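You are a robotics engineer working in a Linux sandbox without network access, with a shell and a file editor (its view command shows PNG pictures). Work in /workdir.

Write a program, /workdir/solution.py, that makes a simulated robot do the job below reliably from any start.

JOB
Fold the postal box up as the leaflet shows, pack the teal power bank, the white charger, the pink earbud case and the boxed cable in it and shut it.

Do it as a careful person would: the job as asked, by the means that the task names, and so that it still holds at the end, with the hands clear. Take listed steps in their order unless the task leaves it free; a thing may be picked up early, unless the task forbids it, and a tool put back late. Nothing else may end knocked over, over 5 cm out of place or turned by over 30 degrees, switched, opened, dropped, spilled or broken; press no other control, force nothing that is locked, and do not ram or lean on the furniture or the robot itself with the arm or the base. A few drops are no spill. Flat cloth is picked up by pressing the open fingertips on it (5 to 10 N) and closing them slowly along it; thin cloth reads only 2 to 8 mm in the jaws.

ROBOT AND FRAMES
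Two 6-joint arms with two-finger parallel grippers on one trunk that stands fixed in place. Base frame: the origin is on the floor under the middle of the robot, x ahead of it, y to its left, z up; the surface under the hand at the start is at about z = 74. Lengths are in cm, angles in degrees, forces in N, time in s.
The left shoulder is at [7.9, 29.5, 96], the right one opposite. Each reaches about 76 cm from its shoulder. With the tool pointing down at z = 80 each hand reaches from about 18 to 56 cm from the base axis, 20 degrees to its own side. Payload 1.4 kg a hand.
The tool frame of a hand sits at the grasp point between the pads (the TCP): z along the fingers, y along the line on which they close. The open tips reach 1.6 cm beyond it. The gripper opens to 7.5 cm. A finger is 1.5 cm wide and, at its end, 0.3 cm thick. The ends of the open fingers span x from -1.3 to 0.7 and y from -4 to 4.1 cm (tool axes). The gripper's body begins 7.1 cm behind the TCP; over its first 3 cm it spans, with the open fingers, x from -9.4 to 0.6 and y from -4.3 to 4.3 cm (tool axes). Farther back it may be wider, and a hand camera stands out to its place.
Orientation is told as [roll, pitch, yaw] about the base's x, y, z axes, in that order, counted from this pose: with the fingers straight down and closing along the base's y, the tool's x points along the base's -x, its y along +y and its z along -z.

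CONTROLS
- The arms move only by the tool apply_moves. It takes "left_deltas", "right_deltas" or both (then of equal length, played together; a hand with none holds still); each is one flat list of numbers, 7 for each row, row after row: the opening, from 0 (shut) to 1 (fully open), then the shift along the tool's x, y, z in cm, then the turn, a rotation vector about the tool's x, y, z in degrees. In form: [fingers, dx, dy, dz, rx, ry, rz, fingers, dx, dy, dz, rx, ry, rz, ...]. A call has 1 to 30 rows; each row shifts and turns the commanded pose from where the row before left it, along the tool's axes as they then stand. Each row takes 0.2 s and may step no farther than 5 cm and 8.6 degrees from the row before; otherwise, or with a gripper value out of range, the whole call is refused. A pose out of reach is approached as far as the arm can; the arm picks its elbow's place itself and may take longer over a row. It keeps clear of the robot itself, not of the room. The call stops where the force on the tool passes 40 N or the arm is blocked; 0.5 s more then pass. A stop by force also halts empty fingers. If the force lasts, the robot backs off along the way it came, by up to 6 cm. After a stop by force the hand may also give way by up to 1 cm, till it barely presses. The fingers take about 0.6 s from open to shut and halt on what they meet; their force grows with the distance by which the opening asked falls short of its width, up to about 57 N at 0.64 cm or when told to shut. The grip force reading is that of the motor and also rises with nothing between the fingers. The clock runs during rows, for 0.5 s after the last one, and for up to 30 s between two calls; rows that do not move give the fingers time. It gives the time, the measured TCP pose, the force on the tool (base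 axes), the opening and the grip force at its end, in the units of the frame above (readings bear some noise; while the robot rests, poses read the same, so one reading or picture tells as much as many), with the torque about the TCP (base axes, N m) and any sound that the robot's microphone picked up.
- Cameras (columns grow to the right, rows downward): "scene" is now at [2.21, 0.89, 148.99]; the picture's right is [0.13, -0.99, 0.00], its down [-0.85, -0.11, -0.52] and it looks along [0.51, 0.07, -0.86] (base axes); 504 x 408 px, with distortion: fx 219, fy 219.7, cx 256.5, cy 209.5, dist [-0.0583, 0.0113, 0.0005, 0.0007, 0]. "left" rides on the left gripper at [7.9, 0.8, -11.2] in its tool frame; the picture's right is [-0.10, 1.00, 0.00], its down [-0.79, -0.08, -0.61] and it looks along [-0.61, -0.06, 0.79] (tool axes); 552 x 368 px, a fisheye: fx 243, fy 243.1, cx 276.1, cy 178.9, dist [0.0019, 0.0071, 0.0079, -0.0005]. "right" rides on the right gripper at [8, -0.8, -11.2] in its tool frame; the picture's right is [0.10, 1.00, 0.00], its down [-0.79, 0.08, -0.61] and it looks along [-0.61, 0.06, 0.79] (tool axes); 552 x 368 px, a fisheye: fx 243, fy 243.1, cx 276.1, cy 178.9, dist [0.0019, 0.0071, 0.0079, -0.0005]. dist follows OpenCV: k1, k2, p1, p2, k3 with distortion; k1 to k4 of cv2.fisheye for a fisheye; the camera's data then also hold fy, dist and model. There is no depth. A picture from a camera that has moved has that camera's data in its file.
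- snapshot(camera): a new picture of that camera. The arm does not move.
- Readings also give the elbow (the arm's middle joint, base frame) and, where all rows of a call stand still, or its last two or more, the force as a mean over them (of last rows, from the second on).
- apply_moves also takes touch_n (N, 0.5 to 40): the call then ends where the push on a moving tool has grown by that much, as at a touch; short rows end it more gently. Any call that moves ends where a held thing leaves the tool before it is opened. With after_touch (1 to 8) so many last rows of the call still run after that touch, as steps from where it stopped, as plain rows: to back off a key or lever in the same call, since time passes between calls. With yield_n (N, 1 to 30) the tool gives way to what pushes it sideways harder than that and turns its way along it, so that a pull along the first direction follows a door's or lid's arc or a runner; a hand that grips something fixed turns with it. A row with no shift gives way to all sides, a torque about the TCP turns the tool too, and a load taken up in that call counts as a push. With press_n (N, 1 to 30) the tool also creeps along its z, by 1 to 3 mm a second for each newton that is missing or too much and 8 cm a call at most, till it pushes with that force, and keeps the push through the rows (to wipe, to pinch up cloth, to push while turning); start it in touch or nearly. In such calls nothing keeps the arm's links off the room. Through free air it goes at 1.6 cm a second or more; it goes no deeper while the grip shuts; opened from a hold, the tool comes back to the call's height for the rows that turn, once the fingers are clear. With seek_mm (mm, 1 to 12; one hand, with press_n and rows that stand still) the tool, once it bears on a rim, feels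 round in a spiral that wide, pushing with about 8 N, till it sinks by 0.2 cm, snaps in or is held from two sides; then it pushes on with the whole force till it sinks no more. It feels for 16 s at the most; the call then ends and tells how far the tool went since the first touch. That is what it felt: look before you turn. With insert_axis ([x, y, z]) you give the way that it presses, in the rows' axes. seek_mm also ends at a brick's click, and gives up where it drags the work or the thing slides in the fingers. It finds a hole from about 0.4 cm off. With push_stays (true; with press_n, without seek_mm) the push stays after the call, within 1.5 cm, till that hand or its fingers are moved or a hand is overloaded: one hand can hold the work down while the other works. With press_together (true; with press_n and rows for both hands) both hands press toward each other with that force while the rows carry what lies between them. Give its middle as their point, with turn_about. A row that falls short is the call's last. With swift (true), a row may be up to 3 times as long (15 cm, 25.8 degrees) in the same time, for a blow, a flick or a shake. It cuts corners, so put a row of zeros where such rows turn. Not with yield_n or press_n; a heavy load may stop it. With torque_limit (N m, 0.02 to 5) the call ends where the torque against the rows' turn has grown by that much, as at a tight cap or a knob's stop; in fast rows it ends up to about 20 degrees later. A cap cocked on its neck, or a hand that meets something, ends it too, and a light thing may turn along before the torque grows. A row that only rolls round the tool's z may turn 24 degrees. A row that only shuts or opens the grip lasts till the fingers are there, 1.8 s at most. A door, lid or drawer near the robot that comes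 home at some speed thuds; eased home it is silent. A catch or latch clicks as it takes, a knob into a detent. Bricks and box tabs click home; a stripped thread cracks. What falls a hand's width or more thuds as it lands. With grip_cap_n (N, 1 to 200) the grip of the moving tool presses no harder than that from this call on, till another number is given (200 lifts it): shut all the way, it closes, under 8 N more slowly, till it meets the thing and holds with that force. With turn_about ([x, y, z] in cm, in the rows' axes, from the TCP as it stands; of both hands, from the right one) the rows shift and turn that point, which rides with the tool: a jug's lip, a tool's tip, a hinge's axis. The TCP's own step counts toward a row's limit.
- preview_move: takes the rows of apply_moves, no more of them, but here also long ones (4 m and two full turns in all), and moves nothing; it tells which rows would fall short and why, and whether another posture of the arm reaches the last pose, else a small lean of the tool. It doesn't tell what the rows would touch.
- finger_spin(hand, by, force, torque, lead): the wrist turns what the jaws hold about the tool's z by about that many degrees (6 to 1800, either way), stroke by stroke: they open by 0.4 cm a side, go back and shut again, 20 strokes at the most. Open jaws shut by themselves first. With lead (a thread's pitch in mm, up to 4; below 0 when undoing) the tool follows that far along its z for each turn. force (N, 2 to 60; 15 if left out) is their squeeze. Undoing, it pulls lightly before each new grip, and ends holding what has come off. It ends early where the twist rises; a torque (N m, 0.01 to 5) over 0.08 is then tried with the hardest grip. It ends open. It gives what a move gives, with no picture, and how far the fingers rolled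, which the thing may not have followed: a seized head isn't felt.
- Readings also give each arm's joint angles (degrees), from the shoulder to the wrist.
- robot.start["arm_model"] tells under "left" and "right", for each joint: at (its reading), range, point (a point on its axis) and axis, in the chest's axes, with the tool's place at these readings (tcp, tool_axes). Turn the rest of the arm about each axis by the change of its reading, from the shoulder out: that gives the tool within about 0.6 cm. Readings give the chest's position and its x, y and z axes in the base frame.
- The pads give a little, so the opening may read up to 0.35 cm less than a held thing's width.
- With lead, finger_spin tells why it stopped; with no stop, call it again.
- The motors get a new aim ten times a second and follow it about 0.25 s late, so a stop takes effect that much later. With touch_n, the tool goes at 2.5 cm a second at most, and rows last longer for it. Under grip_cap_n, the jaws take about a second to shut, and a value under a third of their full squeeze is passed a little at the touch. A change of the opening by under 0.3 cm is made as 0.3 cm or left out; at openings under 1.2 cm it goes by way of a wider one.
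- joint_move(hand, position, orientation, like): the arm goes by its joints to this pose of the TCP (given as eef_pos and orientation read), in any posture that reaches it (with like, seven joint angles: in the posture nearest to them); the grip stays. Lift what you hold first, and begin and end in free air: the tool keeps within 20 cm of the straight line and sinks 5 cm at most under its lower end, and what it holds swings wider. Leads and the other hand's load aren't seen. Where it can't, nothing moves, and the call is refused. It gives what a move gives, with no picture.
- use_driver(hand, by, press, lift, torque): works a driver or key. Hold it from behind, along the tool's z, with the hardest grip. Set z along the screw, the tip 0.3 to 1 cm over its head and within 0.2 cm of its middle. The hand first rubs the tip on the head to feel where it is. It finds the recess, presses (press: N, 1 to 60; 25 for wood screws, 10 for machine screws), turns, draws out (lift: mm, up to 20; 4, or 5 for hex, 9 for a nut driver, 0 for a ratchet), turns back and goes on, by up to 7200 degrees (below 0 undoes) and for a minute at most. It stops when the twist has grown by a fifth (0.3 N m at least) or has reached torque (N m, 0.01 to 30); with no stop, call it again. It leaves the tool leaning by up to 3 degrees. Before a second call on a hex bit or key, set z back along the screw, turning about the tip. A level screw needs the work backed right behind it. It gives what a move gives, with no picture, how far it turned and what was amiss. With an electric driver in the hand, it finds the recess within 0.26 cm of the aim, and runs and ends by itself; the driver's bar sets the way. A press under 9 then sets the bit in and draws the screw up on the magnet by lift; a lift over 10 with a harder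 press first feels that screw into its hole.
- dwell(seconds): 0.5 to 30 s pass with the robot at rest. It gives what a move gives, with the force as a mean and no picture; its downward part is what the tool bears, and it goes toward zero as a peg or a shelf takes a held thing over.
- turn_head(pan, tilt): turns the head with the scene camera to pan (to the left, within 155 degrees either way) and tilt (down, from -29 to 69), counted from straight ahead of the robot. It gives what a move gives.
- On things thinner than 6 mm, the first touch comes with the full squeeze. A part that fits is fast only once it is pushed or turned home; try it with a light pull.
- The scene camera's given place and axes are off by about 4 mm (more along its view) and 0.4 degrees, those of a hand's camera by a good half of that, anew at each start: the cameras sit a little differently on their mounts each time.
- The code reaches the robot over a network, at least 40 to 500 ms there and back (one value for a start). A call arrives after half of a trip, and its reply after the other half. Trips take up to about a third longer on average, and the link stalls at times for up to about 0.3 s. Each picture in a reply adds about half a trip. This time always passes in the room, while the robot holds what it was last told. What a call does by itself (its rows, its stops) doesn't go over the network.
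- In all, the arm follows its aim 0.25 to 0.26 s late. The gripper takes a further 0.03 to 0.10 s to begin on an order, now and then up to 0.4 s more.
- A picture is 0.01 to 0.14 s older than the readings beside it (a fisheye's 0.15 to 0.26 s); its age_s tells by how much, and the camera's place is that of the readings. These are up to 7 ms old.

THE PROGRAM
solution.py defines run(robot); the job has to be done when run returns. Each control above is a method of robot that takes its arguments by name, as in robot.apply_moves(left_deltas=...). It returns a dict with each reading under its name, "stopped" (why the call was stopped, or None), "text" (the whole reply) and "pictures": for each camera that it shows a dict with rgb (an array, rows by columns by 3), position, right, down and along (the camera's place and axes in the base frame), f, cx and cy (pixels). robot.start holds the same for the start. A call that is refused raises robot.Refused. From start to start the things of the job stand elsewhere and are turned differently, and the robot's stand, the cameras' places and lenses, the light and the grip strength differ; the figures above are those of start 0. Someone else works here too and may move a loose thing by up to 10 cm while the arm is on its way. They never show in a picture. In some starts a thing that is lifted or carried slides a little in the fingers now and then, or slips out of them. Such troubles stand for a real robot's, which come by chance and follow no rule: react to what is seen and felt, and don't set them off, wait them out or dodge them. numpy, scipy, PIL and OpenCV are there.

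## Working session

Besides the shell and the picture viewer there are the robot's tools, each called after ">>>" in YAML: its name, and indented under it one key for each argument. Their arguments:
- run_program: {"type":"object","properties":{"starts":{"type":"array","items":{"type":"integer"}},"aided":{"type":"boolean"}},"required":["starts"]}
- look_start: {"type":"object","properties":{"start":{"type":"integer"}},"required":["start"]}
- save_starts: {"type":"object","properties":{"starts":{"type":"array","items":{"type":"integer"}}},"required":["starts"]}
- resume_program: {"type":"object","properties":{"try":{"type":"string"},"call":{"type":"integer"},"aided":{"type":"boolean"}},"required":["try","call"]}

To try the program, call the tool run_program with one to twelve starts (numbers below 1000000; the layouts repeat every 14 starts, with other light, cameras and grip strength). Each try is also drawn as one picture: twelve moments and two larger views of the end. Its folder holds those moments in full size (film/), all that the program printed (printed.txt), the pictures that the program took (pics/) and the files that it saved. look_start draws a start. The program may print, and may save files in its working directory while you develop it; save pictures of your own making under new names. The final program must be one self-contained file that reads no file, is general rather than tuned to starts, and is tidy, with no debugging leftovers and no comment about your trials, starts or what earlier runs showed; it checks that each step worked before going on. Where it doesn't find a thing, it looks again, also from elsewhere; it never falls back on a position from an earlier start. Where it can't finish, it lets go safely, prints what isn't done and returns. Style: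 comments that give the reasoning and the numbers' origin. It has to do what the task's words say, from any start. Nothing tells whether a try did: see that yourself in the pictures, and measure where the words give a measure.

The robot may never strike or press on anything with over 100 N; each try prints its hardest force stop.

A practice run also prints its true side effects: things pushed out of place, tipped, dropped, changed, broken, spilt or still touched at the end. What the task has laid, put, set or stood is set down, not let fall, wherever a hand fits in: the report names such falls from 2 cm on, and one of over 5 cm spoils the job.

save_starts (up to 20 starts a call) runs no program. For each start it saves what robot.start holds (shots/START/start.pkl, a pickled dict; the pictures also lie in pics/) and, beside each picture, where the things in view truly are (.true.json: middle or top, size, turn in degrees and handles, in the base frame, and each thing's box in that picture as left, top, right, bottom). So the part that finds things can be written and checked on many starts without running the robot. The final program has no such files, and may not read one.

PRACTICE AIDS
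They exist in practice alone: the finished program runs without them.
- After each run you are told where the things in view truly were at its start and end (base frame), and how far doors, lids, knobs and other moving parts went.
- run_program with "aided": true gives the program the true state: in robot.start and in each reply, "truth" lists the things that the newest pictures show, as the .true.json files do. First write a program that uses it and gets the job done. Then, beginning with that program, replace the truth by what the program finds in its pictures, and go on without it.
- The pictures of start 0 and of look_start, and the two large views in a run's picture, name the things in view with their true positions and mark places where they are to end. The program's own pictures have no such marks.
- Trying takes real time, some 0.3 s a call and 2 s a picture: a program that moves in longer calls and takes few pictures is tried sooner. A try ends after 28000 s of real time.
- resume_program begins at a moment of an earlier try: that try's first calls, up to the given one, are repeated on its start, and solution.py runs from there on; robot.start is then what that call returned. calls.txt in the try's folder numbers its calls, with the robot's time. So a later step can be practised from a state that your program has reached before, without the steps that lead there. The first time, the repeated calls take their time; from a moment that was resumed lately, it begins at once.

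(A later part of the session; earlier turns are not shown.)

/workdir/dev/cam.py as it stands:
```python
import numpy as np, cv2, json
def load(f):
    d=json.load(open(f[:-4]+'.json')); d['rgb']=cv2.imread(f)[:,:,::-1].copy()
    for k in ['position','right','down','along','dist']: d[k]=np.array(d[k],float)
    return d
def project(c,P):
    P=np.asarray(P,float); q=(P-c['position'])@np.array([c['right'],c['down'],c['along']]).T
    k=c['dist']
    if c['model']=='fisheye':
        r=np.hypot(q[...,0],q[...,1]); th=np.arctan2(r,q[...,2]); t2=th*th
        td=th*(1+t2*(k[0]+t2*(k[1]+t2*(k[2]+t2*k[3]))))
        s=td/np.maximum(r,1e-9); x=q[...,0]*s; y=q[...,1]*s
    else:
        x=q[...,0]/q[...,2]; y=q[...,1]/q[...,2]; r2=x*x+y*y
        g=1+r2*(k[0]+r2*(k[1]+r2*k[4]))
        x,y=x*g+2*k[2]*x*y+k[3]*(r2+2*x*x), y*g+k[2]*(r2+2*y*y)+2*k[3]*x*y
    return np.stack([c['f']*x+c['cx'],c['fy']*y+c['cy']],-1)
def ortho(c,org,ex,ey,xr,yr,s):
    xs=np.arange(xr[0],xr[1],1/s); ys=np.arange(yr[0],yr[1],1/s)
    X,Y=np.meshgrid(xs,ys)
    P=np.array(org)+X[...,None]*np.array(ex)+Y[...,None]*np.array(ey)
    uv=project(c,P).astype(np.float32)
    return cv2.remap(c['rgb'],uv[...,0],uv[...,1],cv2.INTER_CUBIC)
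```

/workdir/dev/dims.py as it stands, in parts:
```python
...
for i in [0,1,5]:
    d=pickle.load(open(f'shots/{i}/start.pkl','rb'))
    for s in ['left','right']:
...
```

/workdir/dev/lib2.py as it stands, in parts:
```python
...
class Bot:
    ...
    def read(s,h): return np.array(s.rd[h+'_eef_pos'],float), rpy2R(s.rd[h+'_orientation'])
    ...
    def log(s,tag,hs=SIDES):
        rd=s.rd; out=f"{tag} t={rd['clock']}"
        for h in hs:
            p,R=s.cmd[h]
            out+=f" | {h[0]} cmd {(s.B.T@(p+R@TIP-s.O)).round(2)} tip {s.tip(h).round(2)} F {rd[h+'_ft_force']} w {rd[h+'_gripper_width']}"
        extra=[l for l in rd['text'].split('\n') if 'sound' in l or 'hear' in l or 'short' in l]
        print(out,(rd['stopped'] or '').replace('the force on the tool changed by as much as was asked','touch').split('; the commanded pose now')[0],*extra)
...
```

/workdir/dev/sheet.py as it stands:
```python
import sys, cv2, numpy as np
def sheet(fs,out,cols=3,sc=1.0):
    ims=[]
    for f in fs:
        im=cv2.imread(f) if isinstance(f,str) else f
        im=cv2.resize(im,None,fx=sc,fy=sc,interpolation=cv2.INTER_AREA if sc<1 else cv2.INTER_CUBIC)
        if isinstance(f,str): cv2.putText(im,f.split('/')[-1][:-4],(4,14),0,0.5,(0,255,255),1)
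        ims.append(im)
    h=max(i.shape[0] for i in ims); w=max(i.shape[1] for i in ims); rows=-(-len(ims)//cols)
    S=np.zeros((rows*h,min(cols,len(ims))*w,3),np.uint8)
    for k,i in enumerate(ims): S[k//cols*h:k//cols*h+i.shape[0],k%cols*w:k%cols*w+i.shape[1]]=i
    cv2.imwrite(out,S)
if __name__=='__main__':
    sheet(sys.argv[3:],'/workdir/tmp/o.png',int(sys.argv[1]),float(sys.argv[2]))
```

View /workdir/tmp/o.png

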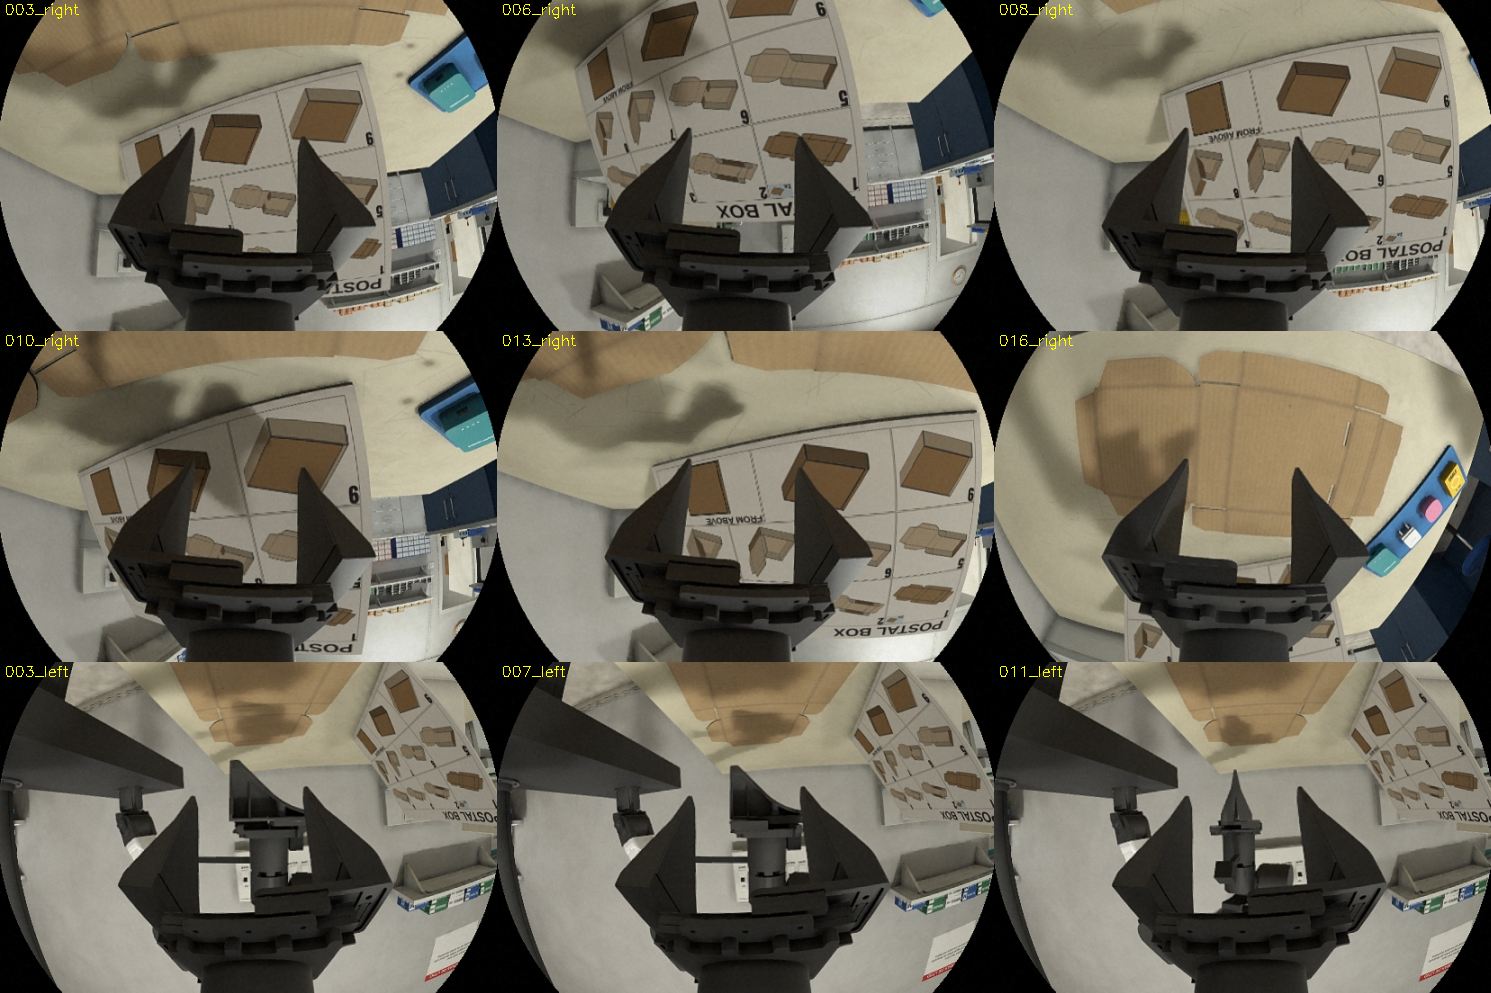

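```bash
cd /workdir; cat > tmp/a.py <<'E'
import sys; sys.path.insert(0,'dev')
from cam import *
c=load('runs/003_start0/pics/016_right.png'); a=np.radians(-4)
eu=np.array([np.cos(a),np.sin(a),0]); ev=np.array([-np.sin(a),np.cos(a),0])
s=26
im=ortho(c,[42.1,-12.9,74.27],ev,eu,(-38,24),(-18,18),s)
im=np.clip((im.astype(float)-60)*1.7,0,255).astype(np.uint8)[:,:,::-1].copy()
for v in range(-35,24,5): cv2.putText(im,str(v),(int((v+38)*s)-8,14),0,0.45,(255,0,0),1); cv2.line(im,(int((v+38)*s),18),(int((v+38)*s),28),(255,0,0))
cv2.imwrite('tmp/o.png',im)
E
python tmp/a.py
```

```text
(no output)
```

View /workdir/tmp/o.png

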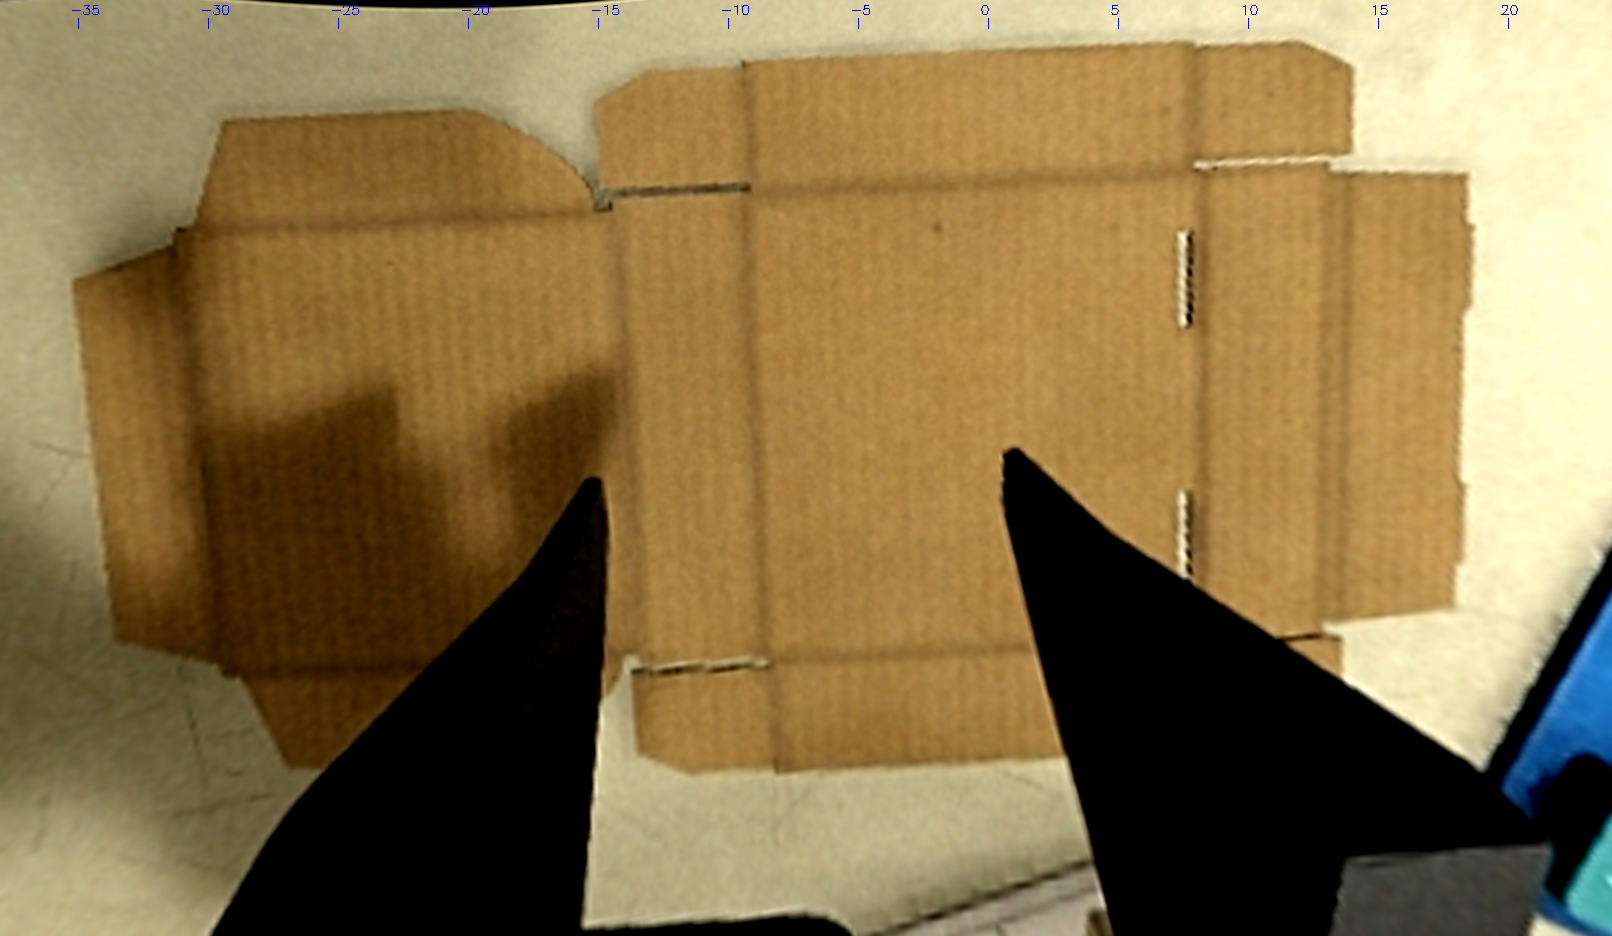

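```bash
cd /workdir; cat > tmp/a.py <<'E'
import sys; sys.path.insert(0,'dev')
from cam import *
from scipy.optimize import least_squares
from scipy.spatial.transform import Rotation as Rot
from scipy import ndimage as ni
c=load('runs/003_start0/pics/016_right.png'); a=np.radians(-4)
eu=np.array([np.cos(a),np.sin(a),0]); ev=np.array([-np.sin(a),np.cos(a),0]); O=np.array([42.1,-12.9,74.27])
s=26
def P(u,v): return O+np.multiply.outer(u,eu)+np.multiply.outer(v,ev)
pts=[(-9.15,-8.68,752,193),(-9.15,8.64,1202,172),(9.15,-8.68,766,660),(-8.74,-29.8,196,236),(8.74,-29.8,213,672),(-8.74,-13.49,618,213)]
A=np.array(pts); px=project(c,P(A[:,3]/s-18,A[:,2]/s-38))
def cam(x):
    d=dict(c); R=Rot.from_rotvec(x[:3]).as_matrix(); d['position']=c['position']+x[3:6]
    for k in ['right','down','along']: d[k]=R@c[k]
    return d
x=least_squares(lambda x:(project(cam(x),P(A[:,0],A[:,1]))-px).ravel(),np.zeros(6)).x
# refine on the dark creases
g=np.log(c['rgb'].astype(float).sum(2)); 
lines=[('v',v,-8,8) for v in (-29.8,-13.49,-8.68,8.64,13.44,14.12)]+[('u',-9.15,-8,8),('u',9.15,-8,0),('u',-8.74,-29,-15),('u',8.74,-29,-23)]
for it in range(4):
    Q=[];U=[];N=[]
    for k,val,lo,hi in lines:
        if val in(13.44,14.12): w=0.3
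        else: w=0.5
        for t in np.arange(lo+1,hi-.9,2):
            tt=t+np.linspace(-1,1,15)[:,None]; o=np.linspace(-w,w,21)[None]
            pp=P(tt+0*o,val+o+0*tt) if k=='v' else P(val+o+0*tt,tt+0*o)
            uv=project(cam(x),pp); pr=ni.map_coordinates(g,[uv[...,1],uv[...,0]],order=3).mean(0)
            pr=pr-np.linspace(pr[0],pr[-1],21); j=pr.argmin()
            if 1<j<19 and -0.25<pr[j]<-0.02:
                Q.append(pp[7,10]); U.append(uv[7,j]); n=uv[7,-1]-uv[7,0]; t2=uv[-1,10]-uv[0,10]; n=np.array([-t2[1],t2[0]]); N.append(n/np.linalg.norm(n))
    Q,U,N=map(np.array,(Q,U,N))
    r=least_squares(lambda x:((project(cam(x),Q)-U)*N).sum(1),x,loss='soft_l1',f_scale=0.3); x=r.x
    print(len(Q),np.degrees(x[:3]).round(2),x[3:].round(2),np.std(r.fun).round(2))
s=40
im=ortho(cam(x),O,ev,eu,(-36,21),(-15,15),s)
im=np.clip((im.astype(float)-50)*1.6,0,255).astype(np.uint8)[:,:,::-1].copy()
for v in range(-36,21):
    for u in range(-15,15):
        cv2.circle(im,(int((v+36)*s),int((u+15)*s)),2 if u%5==0 and v%5==0 else 1,(255,0,0),-1)
for v in range(-35,21,5): cv2.putText(im,str(v),(int((v+36)*s)-8,14),0,0.5,(255,0,0),1)
cv2.imwrite('tmp/o.png',np.vstack([im[:480,:1160],np.pad(im[:640,1120:],((0,0),(0,0),(0,0)))]))
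E
python tmp/a.py
```

```text
/workdir/tmp/a.py:18: RuntimeWarning: divide by zero encountered in log
  g=np.log(c['rgb'].astype(float).sum(2));
Traceback (most recent call last):
  File "/workdir/tmp/a.py", line 33, in <module>
    r=least_squares(lambda x:((project(cam(x),Q)-U)*N).sum(1),x,loss='soft_l1',f_scale=0.3); x=r.x
  File "/workdir/tmp/a.py", line 33, in <lambda>
    r=least_squares(lambda x:((project(cam(x),Q)-U)*N).sum(1),x,loss='soft_l1',f_scale=0.3); x=r.x
                               ~~~~~~~^^^^^^^^^^
  File "/workdir/dev/cam.py", line 7, in project
    P=np.asarray(P,float); q=(P-c['position'])@np.array([c['right'],c['down'],c['along']]).T
                              ~^~~~~~~~~~~~~~
ValueError: operands could not be broadcast together with shapes (0,) (3,) 
```

View /workdir/tmp/o.png

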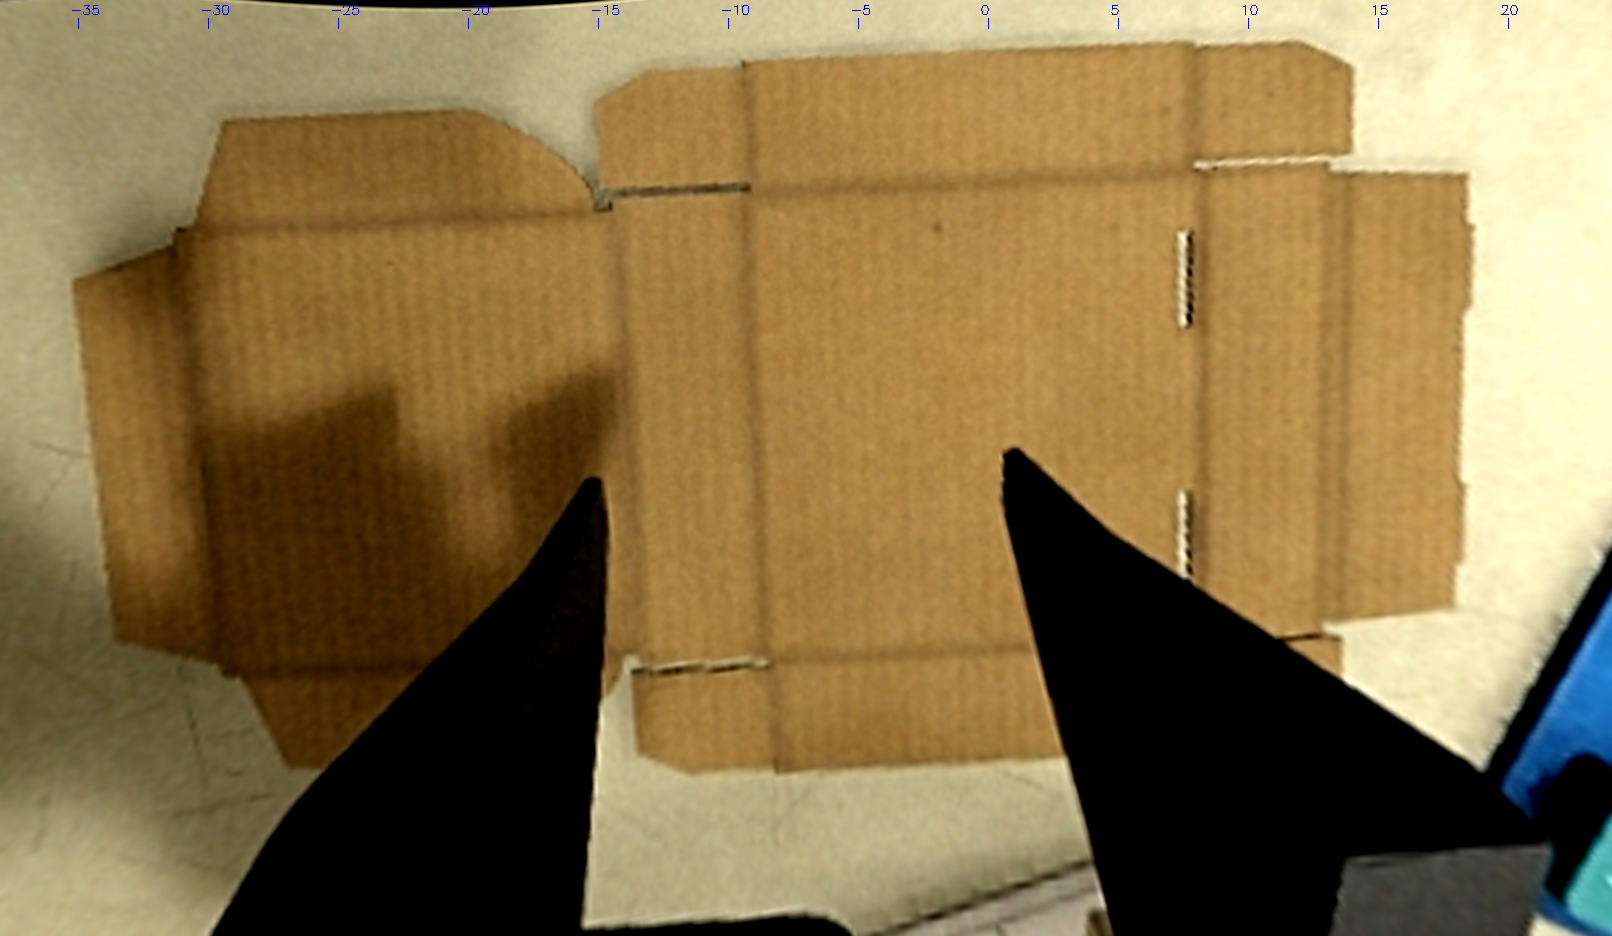

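```bash
cd /workdir; sed -i 's/sum(2)); /sum(2)+3); /' tmp/a.py; python tmp/a.py 2>&1 | tail -5
```

```text
60 [ 0.12 -4.43 -2.64] [-0.93  0.47 -0.56] 0.3
67 [ 0.24 -5.1  -2.66] [-1.28  0.41 -0.68] 0.34
67 [ 0.26 -5.2  -2.67] [-1.34  0.41 -0.7 ] 0.35
67 [ 0.25 -5.21 -2.69] [-1.34  0.41 -0.7 ] 0.34
```

View /workdir/tmp/o.png

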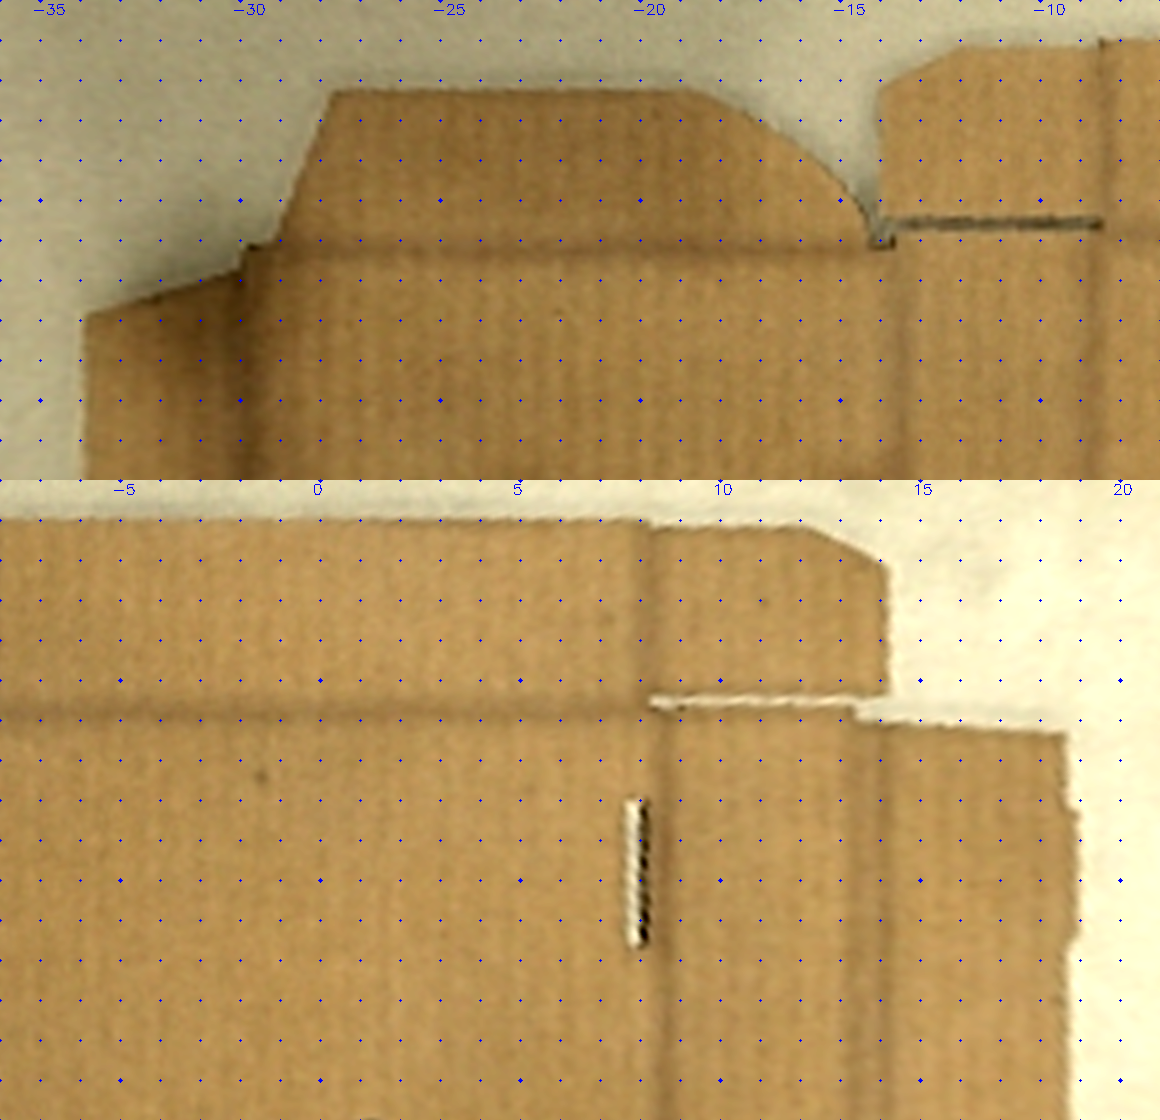

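```bash
cd /workdir; cat > tmp/a.py <<'E'
import sys; sys.path.insert(0,'dev')
from cam import *
from sheet import sheet
ims=[]
for i in range(14):
  for cn in ['scene','right']:
    c=load(f'shots/{i}/pics/000_{cn}.png')
    b=[t for t in json.load(open(f'shots/{i}/pics/000_scene.true.json'))['things'] if t['name']=='postal box'][0]
    a=np.radians(b['yaw']-180); eu=np.array([np.cos(a),np.sin(a),0]); ev=np.array([-np.sin(a),np.cos(a),0])
    im=ortho(c,b['centre'],ev,eu,(-38,24),(-18,18),5).astype(float)+2
    L=np.log(cv2.GaussianBlur(im,(0,0),1)); rg=L[...,0]-L[...,1]; gb=L[...,1]-L[...,2]; v=im.mean(2)
    V,U=np.meshgrid(np.arange(-38,24,.2),np.arange(-18,18,.2))
    card=(abs(U)<7)&(V>-30)&(V<16)&(rg>0.12)&(v>45); tab=(U<-15)&(V>-25)&(V<15)&(v>50)
    f=lambda m:' '.join(f'{np.percentile(x[m],5):.2f}/{np.percentile(x[m],50):.2f}/{np.percentile(x[m],95):.2f}' for x in (rg,gb,v/100)) if m.sum()>20 else '-'
    print(i,cn[0],'card',f(card),' table',f(tab))
    if i in (0,3,6,9): ims+= [im[:,:,::-1].astype(np.uint8), cv2.cvtColor(np.clip((rg+0.3*gb)*500+30,0,255).astype(np.uint8),8)]
sheet(ims,'tmp/o.png',4)
E
python tmp/a.py
```

```text
0 s card 0.14/0.17/0.19 0.27/0.33/0.35 0.83/1.03/1.39  table 0.03/0.04/0.05 0.15/0.17/0.20 1.19/1.69/1.80
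0 r card 0.15/0.18/0.20 0.30/0.33/0.35 0.79/1.06/1.40  table 0.03/0.04/0.05 0.15/0.17/0.20 1.11/1.65/1.77
1 s card 0.15/0.18/0.19 0.23/0.27/0.30 0.65/1.03/1.10  table 0.02/0.04/0.06 0.10/0.14/0.15 0.89/1.28/1.39
1 r card 0.22/0.23/0.25 0.27/0.29/0.32 0.75/1.22/1.30  table 0.09/0.09/0.11 0.13/0.15/0.17 1.23/1.58/1.68
2 s card 0.16/0.20/0.22 0.22/0.28/0.31 0.77/1.20/1.30  table 0.01/0.06/0.09 -0.04/0.14/0.17 0.53/1.20/1.63
2 r card 0.17/0.18/0.20 0.26/0.28/0.29 0.95/1.41/1.49  table 0.05/0.06/0.10 0.12/0.14/0.17 1.05/1.57/1.82
3 s card 0.14/0.17/0.20 0.24/0.31/0.34 0.83/1.19/1.29  table 0.04/0.06/0.08 0.14/0.19/0.22 1.01/1.13/1.60
3 r card 0.14/0.20/0.21 0.17/0.29/0.31 0.52/1.54/1.64  table 0.07/0.09/0.10 0.15/0.18/0.21 1.31/1.44/2.06
4 s card 0.17/0.19/0.20 0.28/0.32/0.35 0.57/0.88/1.15  table 0.04/0.07/0.09 0.16/0.17/0.23 0.53/0.61/1.48
4 r card 0.17/0.18/0.19 0.29/0.31/0.32 0.63/1.06/1.24  table 0.04/0.05/0.07 0.09/0.14/0.17 0.58/0.85/1.55
5 s card 0.14/0.17/0.18 0.26/0.32/0.34 0.75/1.08/1.29  table 0.02/0.03/0.04 0.17/0.18/0.19 0.97/1.28/1.61
5 r card 0.17/0.18/0.18 0.28/0.30/0.32 0.75/1.23/1.35  table 0.03/0.04/0.05 0.15/0.17/0.18 1.00/1.35/1.65
6 s card 0.16/0.19/0.21 0.23/0.29/0.31 0.81/1.24/1.34  table 0.07/0.10/0.12 0.12/0.15/0.19 0.59/0.67/0.82
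6 r card 0.15/0.17/0.19 0.26/0.29/0.31 0.80/1.26/1.34  table 0.03/0.07/0.09 0.06/0.12/0.14 0.56/0.70/1.44
7 s card 0.14/0.16/0.18 0.21/0.27/0.31 0.71/1.06/1.17  table 0.01/0.03/0.04 0.11/0.13/0.16 0.99/1.43/1.54
7 r card 0.16/0.17/0.19 0.26/0.29/0.32 0.82/1.29/1.37  table 0.03/0.03/0.05 0.12/0.13/0.17 0.66/1.68/1.81
8 s card 0.17/0.19/0.21 0.30/0.33/0.35 0.82/1.21/1.30  table 0.01/0.06/0.10 0.03/0.16/0.23 0.58/1.11/1.94
8 r card 0.13/0.15/0.17 0.29/0.31/0.33 0.50/0.79/0.86  table -0.00/0.00/0.01 0.11/0.12/0.13 0.88/1.14/1.17
9 s card 0.14/0.15/0.17 0.19/0.23/0.24 0.79/1.23/1.32  table 0.01/0.03/0.05 0.06/0.09/0.12 0.63/1.05/1.61
9 r card 0.14/0.15/0.18 0.22/0.25/0.27 0.93/1.45/1.55  table 0.02/0.03/0.05 0.09/0.12/0.14 0.75/1.29/1.88
10 s card 0.16/0.20/0.23 0.23/0.31/0.33 0.70/1.16/1.26  table 0.07/0.08/0.10 0.15/0.18/0.20 0.87/1.05/1.49
10 r card 0.15/0.17/0.20 0.25/0.29/0.31 0.99/1.68/1.76  table 0.04/0.05/0.07 0.13/0.16/0.18 1.27/1.65/2.17
11 s card 0.16/0.20/0.22 0.22/0.29/0.32 0.76/1.23/1.34  table 0.06/0.07/0.08 0.15/0.16/0.17 0.97/1.21/1.51
11 r card 0.21/0.22/0.23 0.30/0.33/0.35 0.66/1.10/1.16  table 0.08/0.09/0.10 0.17/0.19/0.20 0.85/1.17/1.40
12 s card 0.16/0.19/0.22 0.23/0.29/0.34 0.47/1.05/1.17  table 0.04/0.06/0.09 0.13/0.15/0.19 0.61/1.32/1.46
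12 r card 0.17/0.19/0.20 0.24/0.27/0.32 0.51/1.10/1.16  table 0.04/0.05/0.08 0.11/0.13/0.18 0.59/1.31/1.52
13 s card 0.16/0.19/0.20 0.22/0.27/0.31 0.56/0.67/0.95  table 0.03/0.04/0.05 0.09/0.12/0.14 0.71/1.18/1.37
13 r card 0.16/0.17/0.18 0.23/0.26/0.28 0.66/0.77/1.09  table 0.02/0.03/0.04 0.08/0.11/0.13 0.86/1.35/1.58
```

```bash
mkdir -p /workdir/src; cd /workdir; cat > src/a_geom.py <<'E'
import cv2
import numpy as np
from scipy import ndimage
from scipy.spatial.transform import Rotation

# ---------------------------------------------------------------- geometry

X, Y, Z = np.eye(3)
TABLE = 74.0            # height of the work surface, as the task gives it
TIP = 1.6               # the fingertips reach this far beyond the TCP
SPAN = 7.5              # full opening of the gripper
DOWN = np.diag([-1., 1., -1.])      # tool axes at orientation [0, 0, 0]
SHOULDER = {'left': np.array([6., 30., 96.]), 'right': np.array([6., -30., 96.])}


def sin(deg):
    return np.sin(np.radians(deg))


def cos(deg):
    return np.cos(np.radians(deg))


def unit(v):
    return v / np.maximum(np.linalg.norm(v, axis=-1, keepdims=True), 1e-9)


def turn(vector):
    """Rotation matrix of a rotation vector given in degrees."""
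    return Rotation.from_rotvec(vector, degrees=True).as_matrix()


def turn_of(matrix):
    return Rotation.from_matrix(matrix).as_rotvec(degrees=True)


def wrist(hand, p, R):
    """The wrist's centre, from the first joint's axis (lengths from arm_model)."""
    return p - 16.63 * R[:, 2] - 4.4 * R[:, 0] - SHOULDER[hand]


def joints(hand, p, R):
    """Joint angles for a tool pose, and the reach that the arm has left (cm)."""
    side = 1 if hand == 'right' else -1
    w, z = wrist(hand, p, R), R[:, 2]
    out = unit(w * [1, 1, 0])
    pitch = np.degrees(np.arctan2(z @ out, z[2])) % 360
    sway = np.degrees(np.arcsin(np.clip(z @ np.cross(Z, out), -1, 1)))
    x, h = w @ out - 2 - 7.38 * sin(pitch), w[2] - 7.38 * cos(pitch)
    upper, fore, far = 26.4, 25.22, np.hypot(x, h)
    bend = np.degrees(np.arccos(np.clip((far**2 - upper**2 - fore**2) / (2 * upper * fore), -1, 1)))
    lift = np.degrees(np.arctan2(x, h) - np.arctan2(fore * sin(bend), upper + fore * cos(bend)))
    front = cos(pitch) * out - sin(pitch) * Z
    roll = np.degrees(np.arctan2(front @ R[:, 1], front @ R[:, 0]))
    return np.array([side * np.degrees(np.arctan2(w[1], w[0])), lift, bend + 13.75,
                     pitch - lift - bend - 13.75, 90 - side * sway, -side * roll]), upper + fore - far


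def ease(hand, p, R):
    """Degrees between a pose and the nearest joint limit; negative if out of reach."""
    q, spare = joints(hand, p, R)
    if spare <= 0:
        return 5 * spare
    return min(np.min(q - [-148, -88, 14, -88, 2, -118]), np.min([173, 118, 175, 88, 178, 118] - q))

E
cat > src/b_see.py <<'E'

# ---------------------------------------------------------------- the blank
# Its own frame: origin on the table under the middle of the floor panel, u across (away
# from the robot), v along it toward the front wall, z up. Sizes in cm, read off rectified
# pictures of the flat blank. A panel: parent, a point of its crease, outward way, outline.

CARD = 0.27


def mirrored(half):
    return half + [(-u, v) for u, v in reversed(half)]


PANELS = {
    'floor': (None, (0, 0), (0, 1), mirrored([(9.15, -8.68), (9.15, 8.64)])),
    'front wall': ('floor', (0, 8.64), (0, 1), mirrored([(9.3, 8.64), (9.3, 13.44)])),
    'wall top': ('front wall', (0, 13.44), (0, 1), mirrored([(9.0, 13.44), (9.0, 14.12)])),
    'inner wall': ('wall top', (0, 14.12), (0, 1), mirrored(
        [(9.0, 14.12), (8.67, 18.62), (6.8, 18.62), (6.6, 18.95), (3.6, 18.95), (3.4, 18.62)])),
    'back wall': ('floor', (0, -8.68), (0, -1), mirrored([(9.3, -8.68), (9.3, -13.49)])),
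    'lid': ('back wall', (0, -13.49), (0, -1), mirrored([(8.85, -13.49), (8.85, -29.8)])),
    'tuck': ('lid', (0, -29.8), (0, -1), mirrored([(8.35, -29.8), (7.1, -33.9)])),
}
for _end, _s in (('near', -1), ('far', 1)):
    for _name, _parent, _crease, _out, _outline in (
            ('side', 'floor', (9.15, 0), (_s, 0), [(9.15, -8.4), (14.0, -8.4), (14.0, 8.3), (9.15, 8.3)]),
            ('front ear', _end + ' side', (11.6, 8.31), (0, 1),
             [(9.6, 8.3), (13.85, 8.3), (13.85, 12.1), (12.8, 14.2), (9.6, 14.2)]),
            ('back ear', _end + ' side', (11.6, -8.31), (0, -1),
             [(9.6, -8.4), (13.85, -8.4), (13.85, -12.0), (12.8, -14.0), (9.6, -14.0)]),
            ('wing', 'lid', (8.74, -22.5), (_s, 0),
             [(8.74, -14.15), (10.25, -14.9), (11.25, -16.0), (12.7, -18.6), (12.7, -27.67), (8.74, -29.1)])):
        PANELS[f'{_end} {_name}'] = (_parent, (_s * _crease[0], _crease[1]), _out,
                                     [(_s * u, v) for u, v in _outline])


def rim(outline, step=0.7):
    """Points round a flat outline, at half the card's thickness, and their tangents."""
    corners = np.array([(u, v, CARD / 2) for u, v in outline])
    points, tangents = [], []
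    for a, b in zip(corners, np.roll(corners, -1, axis=0)):
        n = max(1, round(np.linalg.norm(b - a) / step))
        points += [a + (b - a) * (i + 0.5) / n for i in range(n)]
        tangents += [unit(b - a)] * n
    return np.array(points), np.array(tangents)


RIMS = {name: rim(panel[3]) for name, panel in PANELS.items()}


class Blank:
    """Where the blank is believed to lie, and how far each crease is bent."""

    def __init__(self, x, y, yaw, bent=None):
        self.x, self.y, self.yaw = x, y, yaw
        self.bent = dict(bent or dict.fromkeys(PANELS, 0.))

    def axes(self):
        return turn(Z * self.yaw)

    def world(self, point):
        return np.asarray(point, float) @ self.axes().T + [self.x, self.y, TABLE]

    def local(self, point):
        return (point - np.array([self.x, self.y, TABLE])) @ self.axes()

    def frames(self):
        """For each panel, the turn and shift that take flat coordinates to the base frame."""
        frames = {None: (self.axes(), self.world([0, 0, 0]))}
        for name, (parent, crease, out, _) in PANELS.items():
            R, t = frames[parent]
            pivot, bend = np.array([*crease, CARD / 2]), turn(np.cross([*out, 0], Z) * self.bent[name])
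            frames[name] = (R @ bend, t + R @ (pivot - bend @ pivot))
        return frames

    def rims(self):
        """For each panel: its rim's points, their tangents and its normal, in the base frame."""
        frames = self.frames()
        return [(points @ frames[name][0].T + frames[name][1], tangents @ frames[name][0].T,
                 np.tile(frames[name][0][:, 2], (len(points), 1))) for name, (points, tangents) in RIMS.items()]


# ---------------------------------------------------------------- pictures

def sample(image, uv, outside=0.):
    return ndimage.map_coordinates(image, [uv[..., 1], uv[..., 0]], order=1, cval=outside)


class View:
    """One picture. A hand's camera rides on the tool, whose true pose differs from the one
    read by a turn `skew` (degrees) about the TCP and a shift `slip` (cm)."""

    def __init__(self, picture, tool=None, opening=SPAN, skew=(0, 0, 0), slip=(0, 0, 0)):
        self.picture, self.tool, self.opening = picture, tool, opening
        self.skew, self.slip = np.array(skew, float), np.array(slip, float)
        self.rgb = np.asarray(picture['rgb'], np.float32)
        log = np.log(cv2.GaussianBlur(self.rgb, (0, 0), 0.8) + 2)
        # log(red / blue) ignores shadows; it is about 0.28 higher on card than on the table
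        self.brown = log[..., 0] - log[..., 2]
        self.light = log.mean(axis=2)

    def camera(self):
        axes = np.array([self.picture[k] for k in ('right', 'down', 'along')], float).T
        place = np.array(self.picture['position'], float)
        if self.tool is None:
            return place, axes
        E = turn(self.skew)
        return self.tool[0] + self.slip + E @ (place - self.tool[0]), E @ axes

    def project(self, points):
        place, axes = self.camera()
        c, k = self.picture, self.picture['dist']
        x, y, z = np.moveaxis((points - place) @ axes, -1, 0)
        if c['model'] == 'fisheye':
            r = np.maximum(np.hypot(x, y), 1e-9)
            angle = np.arctan2(r, z)
            a2 = np.minimum(angle**2, 2.)
            gain = angle / r * (1 + a2 * (k[0] + a2 * (k[1] + a2 * (k[2] + a2 * k[3]))))
            x, y = x * gain, y * gain
        else:
            x, y = x / np.maximum(z, 1.), y / np.maximum(z, 1.)
            r2 = np.minimum(x * x + y * y, 4.)
            gain = 1 + r2 * (k[0] + r2 * (k[1] + r2 * k[4]))
            x, y = (x * gain + 2 * k[2] * x * y + k[3] * (r2 + 2 * x * x),
                    y * gain + k[2] * (r2 + 2 * y * y) + 2 * k[3] * x * y)
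        return np.stack([c['f'] * x + c['cx'], c['fy'] * y + c['cy']], axis=-1)

    def shows(self, points):
        """Whether points lie in the picture and are not behind the camera's own gripper."""
        uv = self.project(points)
        h, w = self.light.shape
        seen = (uv.min(axis=-1) > 3) & (uv[..., 0] < w - 4) & (uv[..., 1] < h - 4)
        if self.tool is None:
            return seen
        seen &= np.hypot(uv[..., 0] - self.picture['cx'], uv[..., 1] - self.picture['cy']) < 262
        R, p = turn(self.skew) @ self.tool[1], self.tool[0] + self.slip
        eye, ray = (self.camera()[0] - p) @ R, (points - self.camera()[0]) @ R
        # a finger is a thin plate that widens from its tip to x = -9.4 at its root
        for y in np.array([-0.1, 0.3, 0.7]) + self.opening / 2:
            for plane in (y, -y):
                t = (plane - eye[1]) / np.where(ray[..., 1] == 0, 1e-9, ray[..., 1])
                x, z = eye[0] + t * ray[..., 0], eye[2] + t * ray[..., 2]
                seen &= ~((t > 0) & (t < 1) & (z < TIP + 0.3) & (x < 1.1) & (x > -1.3 - (TIP - z)))
        return seen & (eye[0] + ray[..., 0] * (-7 - eye[2]) / np.maximum(ray[..., 2], 1e-9) > 1.0)

    def flat(self, blank, us, vs):
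        """Colour and visibility on a grid of the table, laid out along the blank's axes."""
        grid = blank.world(np.stack([*np.meshgrid(us, vs, indexing='ij'), np.full((len(us), len(vs)), CARD)], -1))
        uv = self.project(grid)
        return sample(self.brown, uv), self.shows(grid) & (sample(self.light, uv) > np.log(35))


def card_level(brown):
    """The value of `brown` that parts card from table: midway between the two heaps."""
    counts = ndimage.gaussian_filter1d(np.histogram(brown, bins=80, range=(0, 0.8))[0].astype(float), 3)
    return 0.145 + 0.01 * np.argmax(np.sqrt(counts[:-28] * counts[28:]))


def search(view, blank, reach, turns):
    """Slide and turn the blank's silhouette over the table to where it covers most card."""
    cell = 0.4
    us, vs = np.arange(-20 - reach, 20 + reach, cell), np.arange(-40 - reach, 26 + reach, cell)
    pad, eye, best = round(reach / cell), blank.local(view.camera()[0]), None
    shape = np.zeros((len(us) - 2 * pad, len(vs) - 2 * pad), np.uint8)
    for points, _, _ in blank.rims():
        p = blank.local(points)
        p = eye + (p - eye) * ((CARD - eye[2]) / np.minimum(p[:, 2:] - eye[2], -1.))
        cv2.fillPoly(shape, [np.round((p[:, 1::-1] - [vs[pad], us[pad]]) / cell).astype(np.int32)], 1)
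    level = None
    for extra in sorted(turns, key=abs):
        trial = Blank(blank.x, blank.y, blank.yaw + extra, blank.bent)
        brown, seen = view.flat(trial, us, vs)
        level = level or card_level(brown[seen])
        card = (brown > level) & (brown < level + 0.4)
        votes = np.where(seen, np.where(card, 1., np.where(abs(brown - level + 0.1) < 0.12, -1., -0.2)), 0.)
        score = cv2.matchTemplate(votes.astype(np.float32), shape.astype(np.float32), cv2.TM_CCORR)
        i, j = np.unravel_index(np.argmax(score), score.shape)
        if best is None or score[i, j] > best[0]:
            best = score[i, j], trial.world([(i - pad) * cell, (j - pad) * cell, 0]), trial.yaw
    return Blank(*best[1][:2], best[2], blank.bent), best[0] * cell**2


def silhouette(view, blank):
    """The rim points that stand out against the table in this picture: their numbers, the
    face (+1 or -1) that makes the outline there, their pixels and outward normals."""
    rims = blank.rims()
    mask = np.zeros(view.light.shape, np.uint8)
    for points, _, _ in rims:
        cv2.fillPoly(mask, [np.round(view.project(points)).astype(np.int32)], 1)
    points, tangents, normals = (np.concatenate(part) for part in zip(*rims))
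    uv = view.project(points)
    across = unit(view.project(points + 0.1 * tangents) - uv)[:, ::-1] * [1, -1]
    ahead, behind = ([sample(mask, uv + k * s * across) for k in (3, 5, 7)] for s in (1, -1))
    outward = np.where(np.max(ahead, axis=0) == 0, 1, -1)
    keep = np.flatnonzero(((np.max(ahead, axis=0) == 0) & (behind[0] == 1) | (np.max(behind, axis=0) == 0) & (ahead[0] == 1))
                          & view.shows(points))
    across = across * outward[:, None]
    face = np.sign(np.sum((view.project(points + normals * CARD / 2) - uv) * across, axis=1))
    return keep, face[keep], view.project(points + normals * face[:, None] * CARD / 2)[keep], across[keep]


def edges(view, uv, across, reach):
    """How far along its normal each outline point finds the step from card to table."""
    offsets = np.arange(-reach - 3, reach + 4.)
    line = uv[:, None] + offsets[:, None] * across[:, None]
    brown, light = sample(view.brown, line), sample(view.light, line)
    step = (brown[:, :-6] + brown[:, 1:-5] + brown[:, 2:-4] - brown[:, 4:-2] - brown[:, 5:-1] - brown[:, 6:]) / 3
    step = np.where(np.minimum(light[:, :-6], light[:, 6:]) > np.log(35), step, 0.)
    at = np.argmax(np.minimum(step, 0.35) * (1 - 0.4 * (offsets[3:-3] / reach)**2), axis=1)
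    near = np.clip(at[:, None] + np.arange(-2, 3), 0, 2 * reach)
    top = np.take_along_axis(step, near, axis=1)
    weight = np.maximum(top - 0.6 * top.max(axis=1, keepdims=True), 1e-6)
    return np.sum(weight * near, axis=1) / weight.sum(axis=1) - reach, top.max(axis=1) > 0.11


def fit(view, blank, loose=None, shift=2., twist=4., skew=1.5, reaches=(14, 9, 5, 3, 3)):
    """Pull the blank's outline onto the picture's edges. This moves the blank, bends the
    creases named in `loose` and, for a hand's camera, corrects the view's skew and slip; the
    other arguments say how far off each may be. Gives the blank and the share that matched."""
    loose = loose or {}
    start = np.array([blank.x, blank.y, blank.yaw, *view.skew, *view.slip, *(blank.bent[n] for n in loose)])
    spread = np.array([shift, shift, twist, skew, skew, skew, 0.3, 0.3, 0.4, *loose.values()])

    def apply(x):
        view.skew, view.slip = x[3:6], x[6:9]
        return Blank(*x[:3], {**blank.bent, **dict(zip(loose, x[9:]))})

    def pixels(x):
        points, _, normals = (np.concatenate(part)[keep] for part in zip(*apply(x).rims()))
        return np.sum(view.project(points + normals * face[:, None] * CARD / 2) * across, axis=1)

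    x, share = start.copy(), 0.
    for reach in reaches:
        keep, face, uv, across = silhouette(view, apply(x))
        miss, found = edges(view, uv, across, reach)
        if found.sum() < 15:
            return apply(start), 0.
        here = pixels(x)
        J = np.stack([(pixels(x + 0.02 * d) - here) / 0.02 for d in np.diag(spread)], axis=1)
        move = np.zeros(len(x))
        for scale in np.array([0.6, 0.4, 0.25, 0.2, 0.2]) * reach:
            # neighbours err alike, so a point counts as if it were good to 1.5 pixels only
            weight = found / (1 + ((miss - J @ move) / scale)**2)**2 / 1.5**2
            move = np.linalg.solve(J.T @ (J * weight[:, None]) + np.eye(len(x)),
                                   J.T @ (weight * miss) + (start - x) / spread)
        x = x + move * spread
        share = np.mean(found & (abs(miss - J @ move) < 1.5))
    return apply(x), share

E
cat > dev/tsee.py <<'E'
import sys,json,pickle,time; sys.path.insert(0,'/workdir/dev')
exec(open('/workdir/src/a_geom.py').read()); exec(open('/workdir/src/b_see.py').read())
from sheet import sheet
def draw(view,blank):
    im=view.rgb[:,:,::-1].astype(np.uint8).copy()
    for p,_,_ in blank.rims():
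        for q in view.project(p): 
            if abs(q).max()<2000: cv2.circle(im,(int(round(q[0])),int(round(q[1]))),0,(255,120,0),-1)
    keep,face,uv,ac=silhouette(view,blank); miss,found=edges(view,uv,ac,3)
    for q,m,f in zip(uv,miss,found): cv2.circle(im,(int(round(q[0])),int(round(q[1]))),1,(0,255,0) if f and abs(m)<1.5 else (0,0,255),-1)
    return im
if __name__=='__main__':
  ims=[]
  for i in range(14):
    d=pickle.load(open(f'shots/{i}/start.pkl','rb')); t0=time.time()
    b=[t for t in json.load(open(f'shots/{i}/pics/000_scene.true.json'))['things'] if t['name']=='postal box'][0]
    v=View(d['pictures']['scene']); B,area=search(v,Blank(43,-13,0),16,range(-30,31,3)); s0=(B.x,B.y,B.yaw)
    B,sh=fit(v,B,reaches=(5,3,3))
    tr=np.array([*b['centre'][:2],(b['yaw'])%360-180])
    out=f"{i} area {area:.0f} search {(np.array(s0)-tr).round(1)} fit {(np.array([B.x,B.y,B.yaw])-tr).round(2)} {sh:.2f}"
    R=Rotation.from_euler('xyz',d['right_orientation'],degrees=True).as_matrix()@DOWN
    w=View(d['pictures']['right'],(np.array(d['right_eef_pos']),R))
    B2,sh=fit(w,B,shift=0.6,twist=0.5,skew=4,reaches=(28,20,14,9,5,3,3))
    print(out,'| hand',(np.array([B2.x,B2.y,B2.yaw])-tr).round(2),w.skew.round(1),w.slip.round(2),round(sh,2),round(time.time()-t0,2))
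    if i in(0,5,9): ims+=[draw(v,B),draw(w,B2)]
  sheet(ims[::2]+ims[1::2],'tmp/o.png',3)
E
python dev/tsee.py
```

```text
0 area 963 search [-0.7 -0.   1. ] fit [-0.41  0.13 -0.1 ] 0.88 | hand [ 0.47 -0.74 -0.01] [ 2.3 -4.1 -2.4] [-0.22  0.22  0.25] 0.97 0.22
1 area 987 search [ 0.4 -0.1 -1. ] fit [ 0.26 -0.1  -0.37] 0.78 | hand [ 1.01 -0.06 -0.42] [ 1.1 -1.8 -0.3] [-0.19 -0.01  0.47] 0.94 0.21
2 area 959 search [0.3 0.3 0. ] fit [0.12 0.14 0.48] 0.71 | hand [ 0.14 -0.33  0.55] [-0.6 -3.1 -0.9] [-0.01  0.12  0.17] 0.91 0.21
3 area 1096 search [-15.8  -5.8   1. ] fit [-15.9   -5.44   0.12] 0.21 | hand [-15.49  -5.42   0.07] [-4.3  5.2  0.9] [-0.1  -0.    0.05] 0.1 0.22
4 area 941 search [ 0.4 -0.1  0. ] fit [0.53 0.13 0.19] 0.78 | hand [0.13 0.67 0.13] [-0.8  1.2  0.3] [ 0.1  -0.13 -0.15] 0.97 0.21
5 area 719 search [0.4 1.  1. ] fit [0.62 0.78 0.03] 0.66 | hand [0.57 0.06 0.19] [-0.9 -1.8 -0.2] [ 0.01  0.18 -0.02] 0.94 0.22
6 area 968 search [-0.3  0.5  1. ] fit [-0.32  0.32  0.46] 0.84 | hand [-0.27  0.62  0.4 ] [-1.2  3.3  0.2] [-0.01 -0.07  0.09] 0.9 0.21
7 area 748 search [-0.4  1.   0. ] fit [-0.21  0.89 -0.37] 0.81 | hand [ 0.49 -0.36 -0.13] [ 2.4 -1.4 -0.4] [-0.18  0.31  0.06] 0.95 0.22
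8 area 1061 search [0.6 0.2 1. ] fit [0.69 0.33 0.07] 0.69 | hand [0.38 0.26 0.03] [-2.6 -1.3  2.9] [0.08 0.02 0.4 ] 0.99 0.21
9 area 636 search [ 0.3 -0.3  0. ] fit [ 0.43 -0.3  -0.37] 0.64 | hand [ 0.15  0.31 -0.48] [-2.1  0.5  0.2] [ 0.07 -0.15  0.19] 0.92 0.2
10 area 785 search [-0.5  1.   0. ] fit [-0.28  0.76 -0.7 ] 0.84 | hand [ 0.26 -0.01 -0.48] [ 0.1 -0.5 -2.6] [-0.13  0.19 -0.2 ] 0.92 0.22
11 area 894 search [-0.2  0.3  1. ] fit [ 0.13  0.24 -0.48] 0.86 | hand [ 0.15 -0.16 -0.34] [ 1.1 -2.3 -3.8] [-0.    0.1  -0.12] 0.93 0.21
12 area 994 search [1.  0.1 0. ] fit [1.11 0.11 0.01] 0.81 | hand [ 0.49 -0.19  0.15] [ 2.3 -3.6 -5.6] [ 0.16  0.08 -0.05] 0.93 0.21
13 area 963 search [0.8 0.6 1. ] fit [0.86 0.68 0.07] 0.87 | hand [0.48 0.27 0.2 ] [ 1.  -0.2 -4.4] [ 0.09  0.1  -0.31] 0.95 0.2
```

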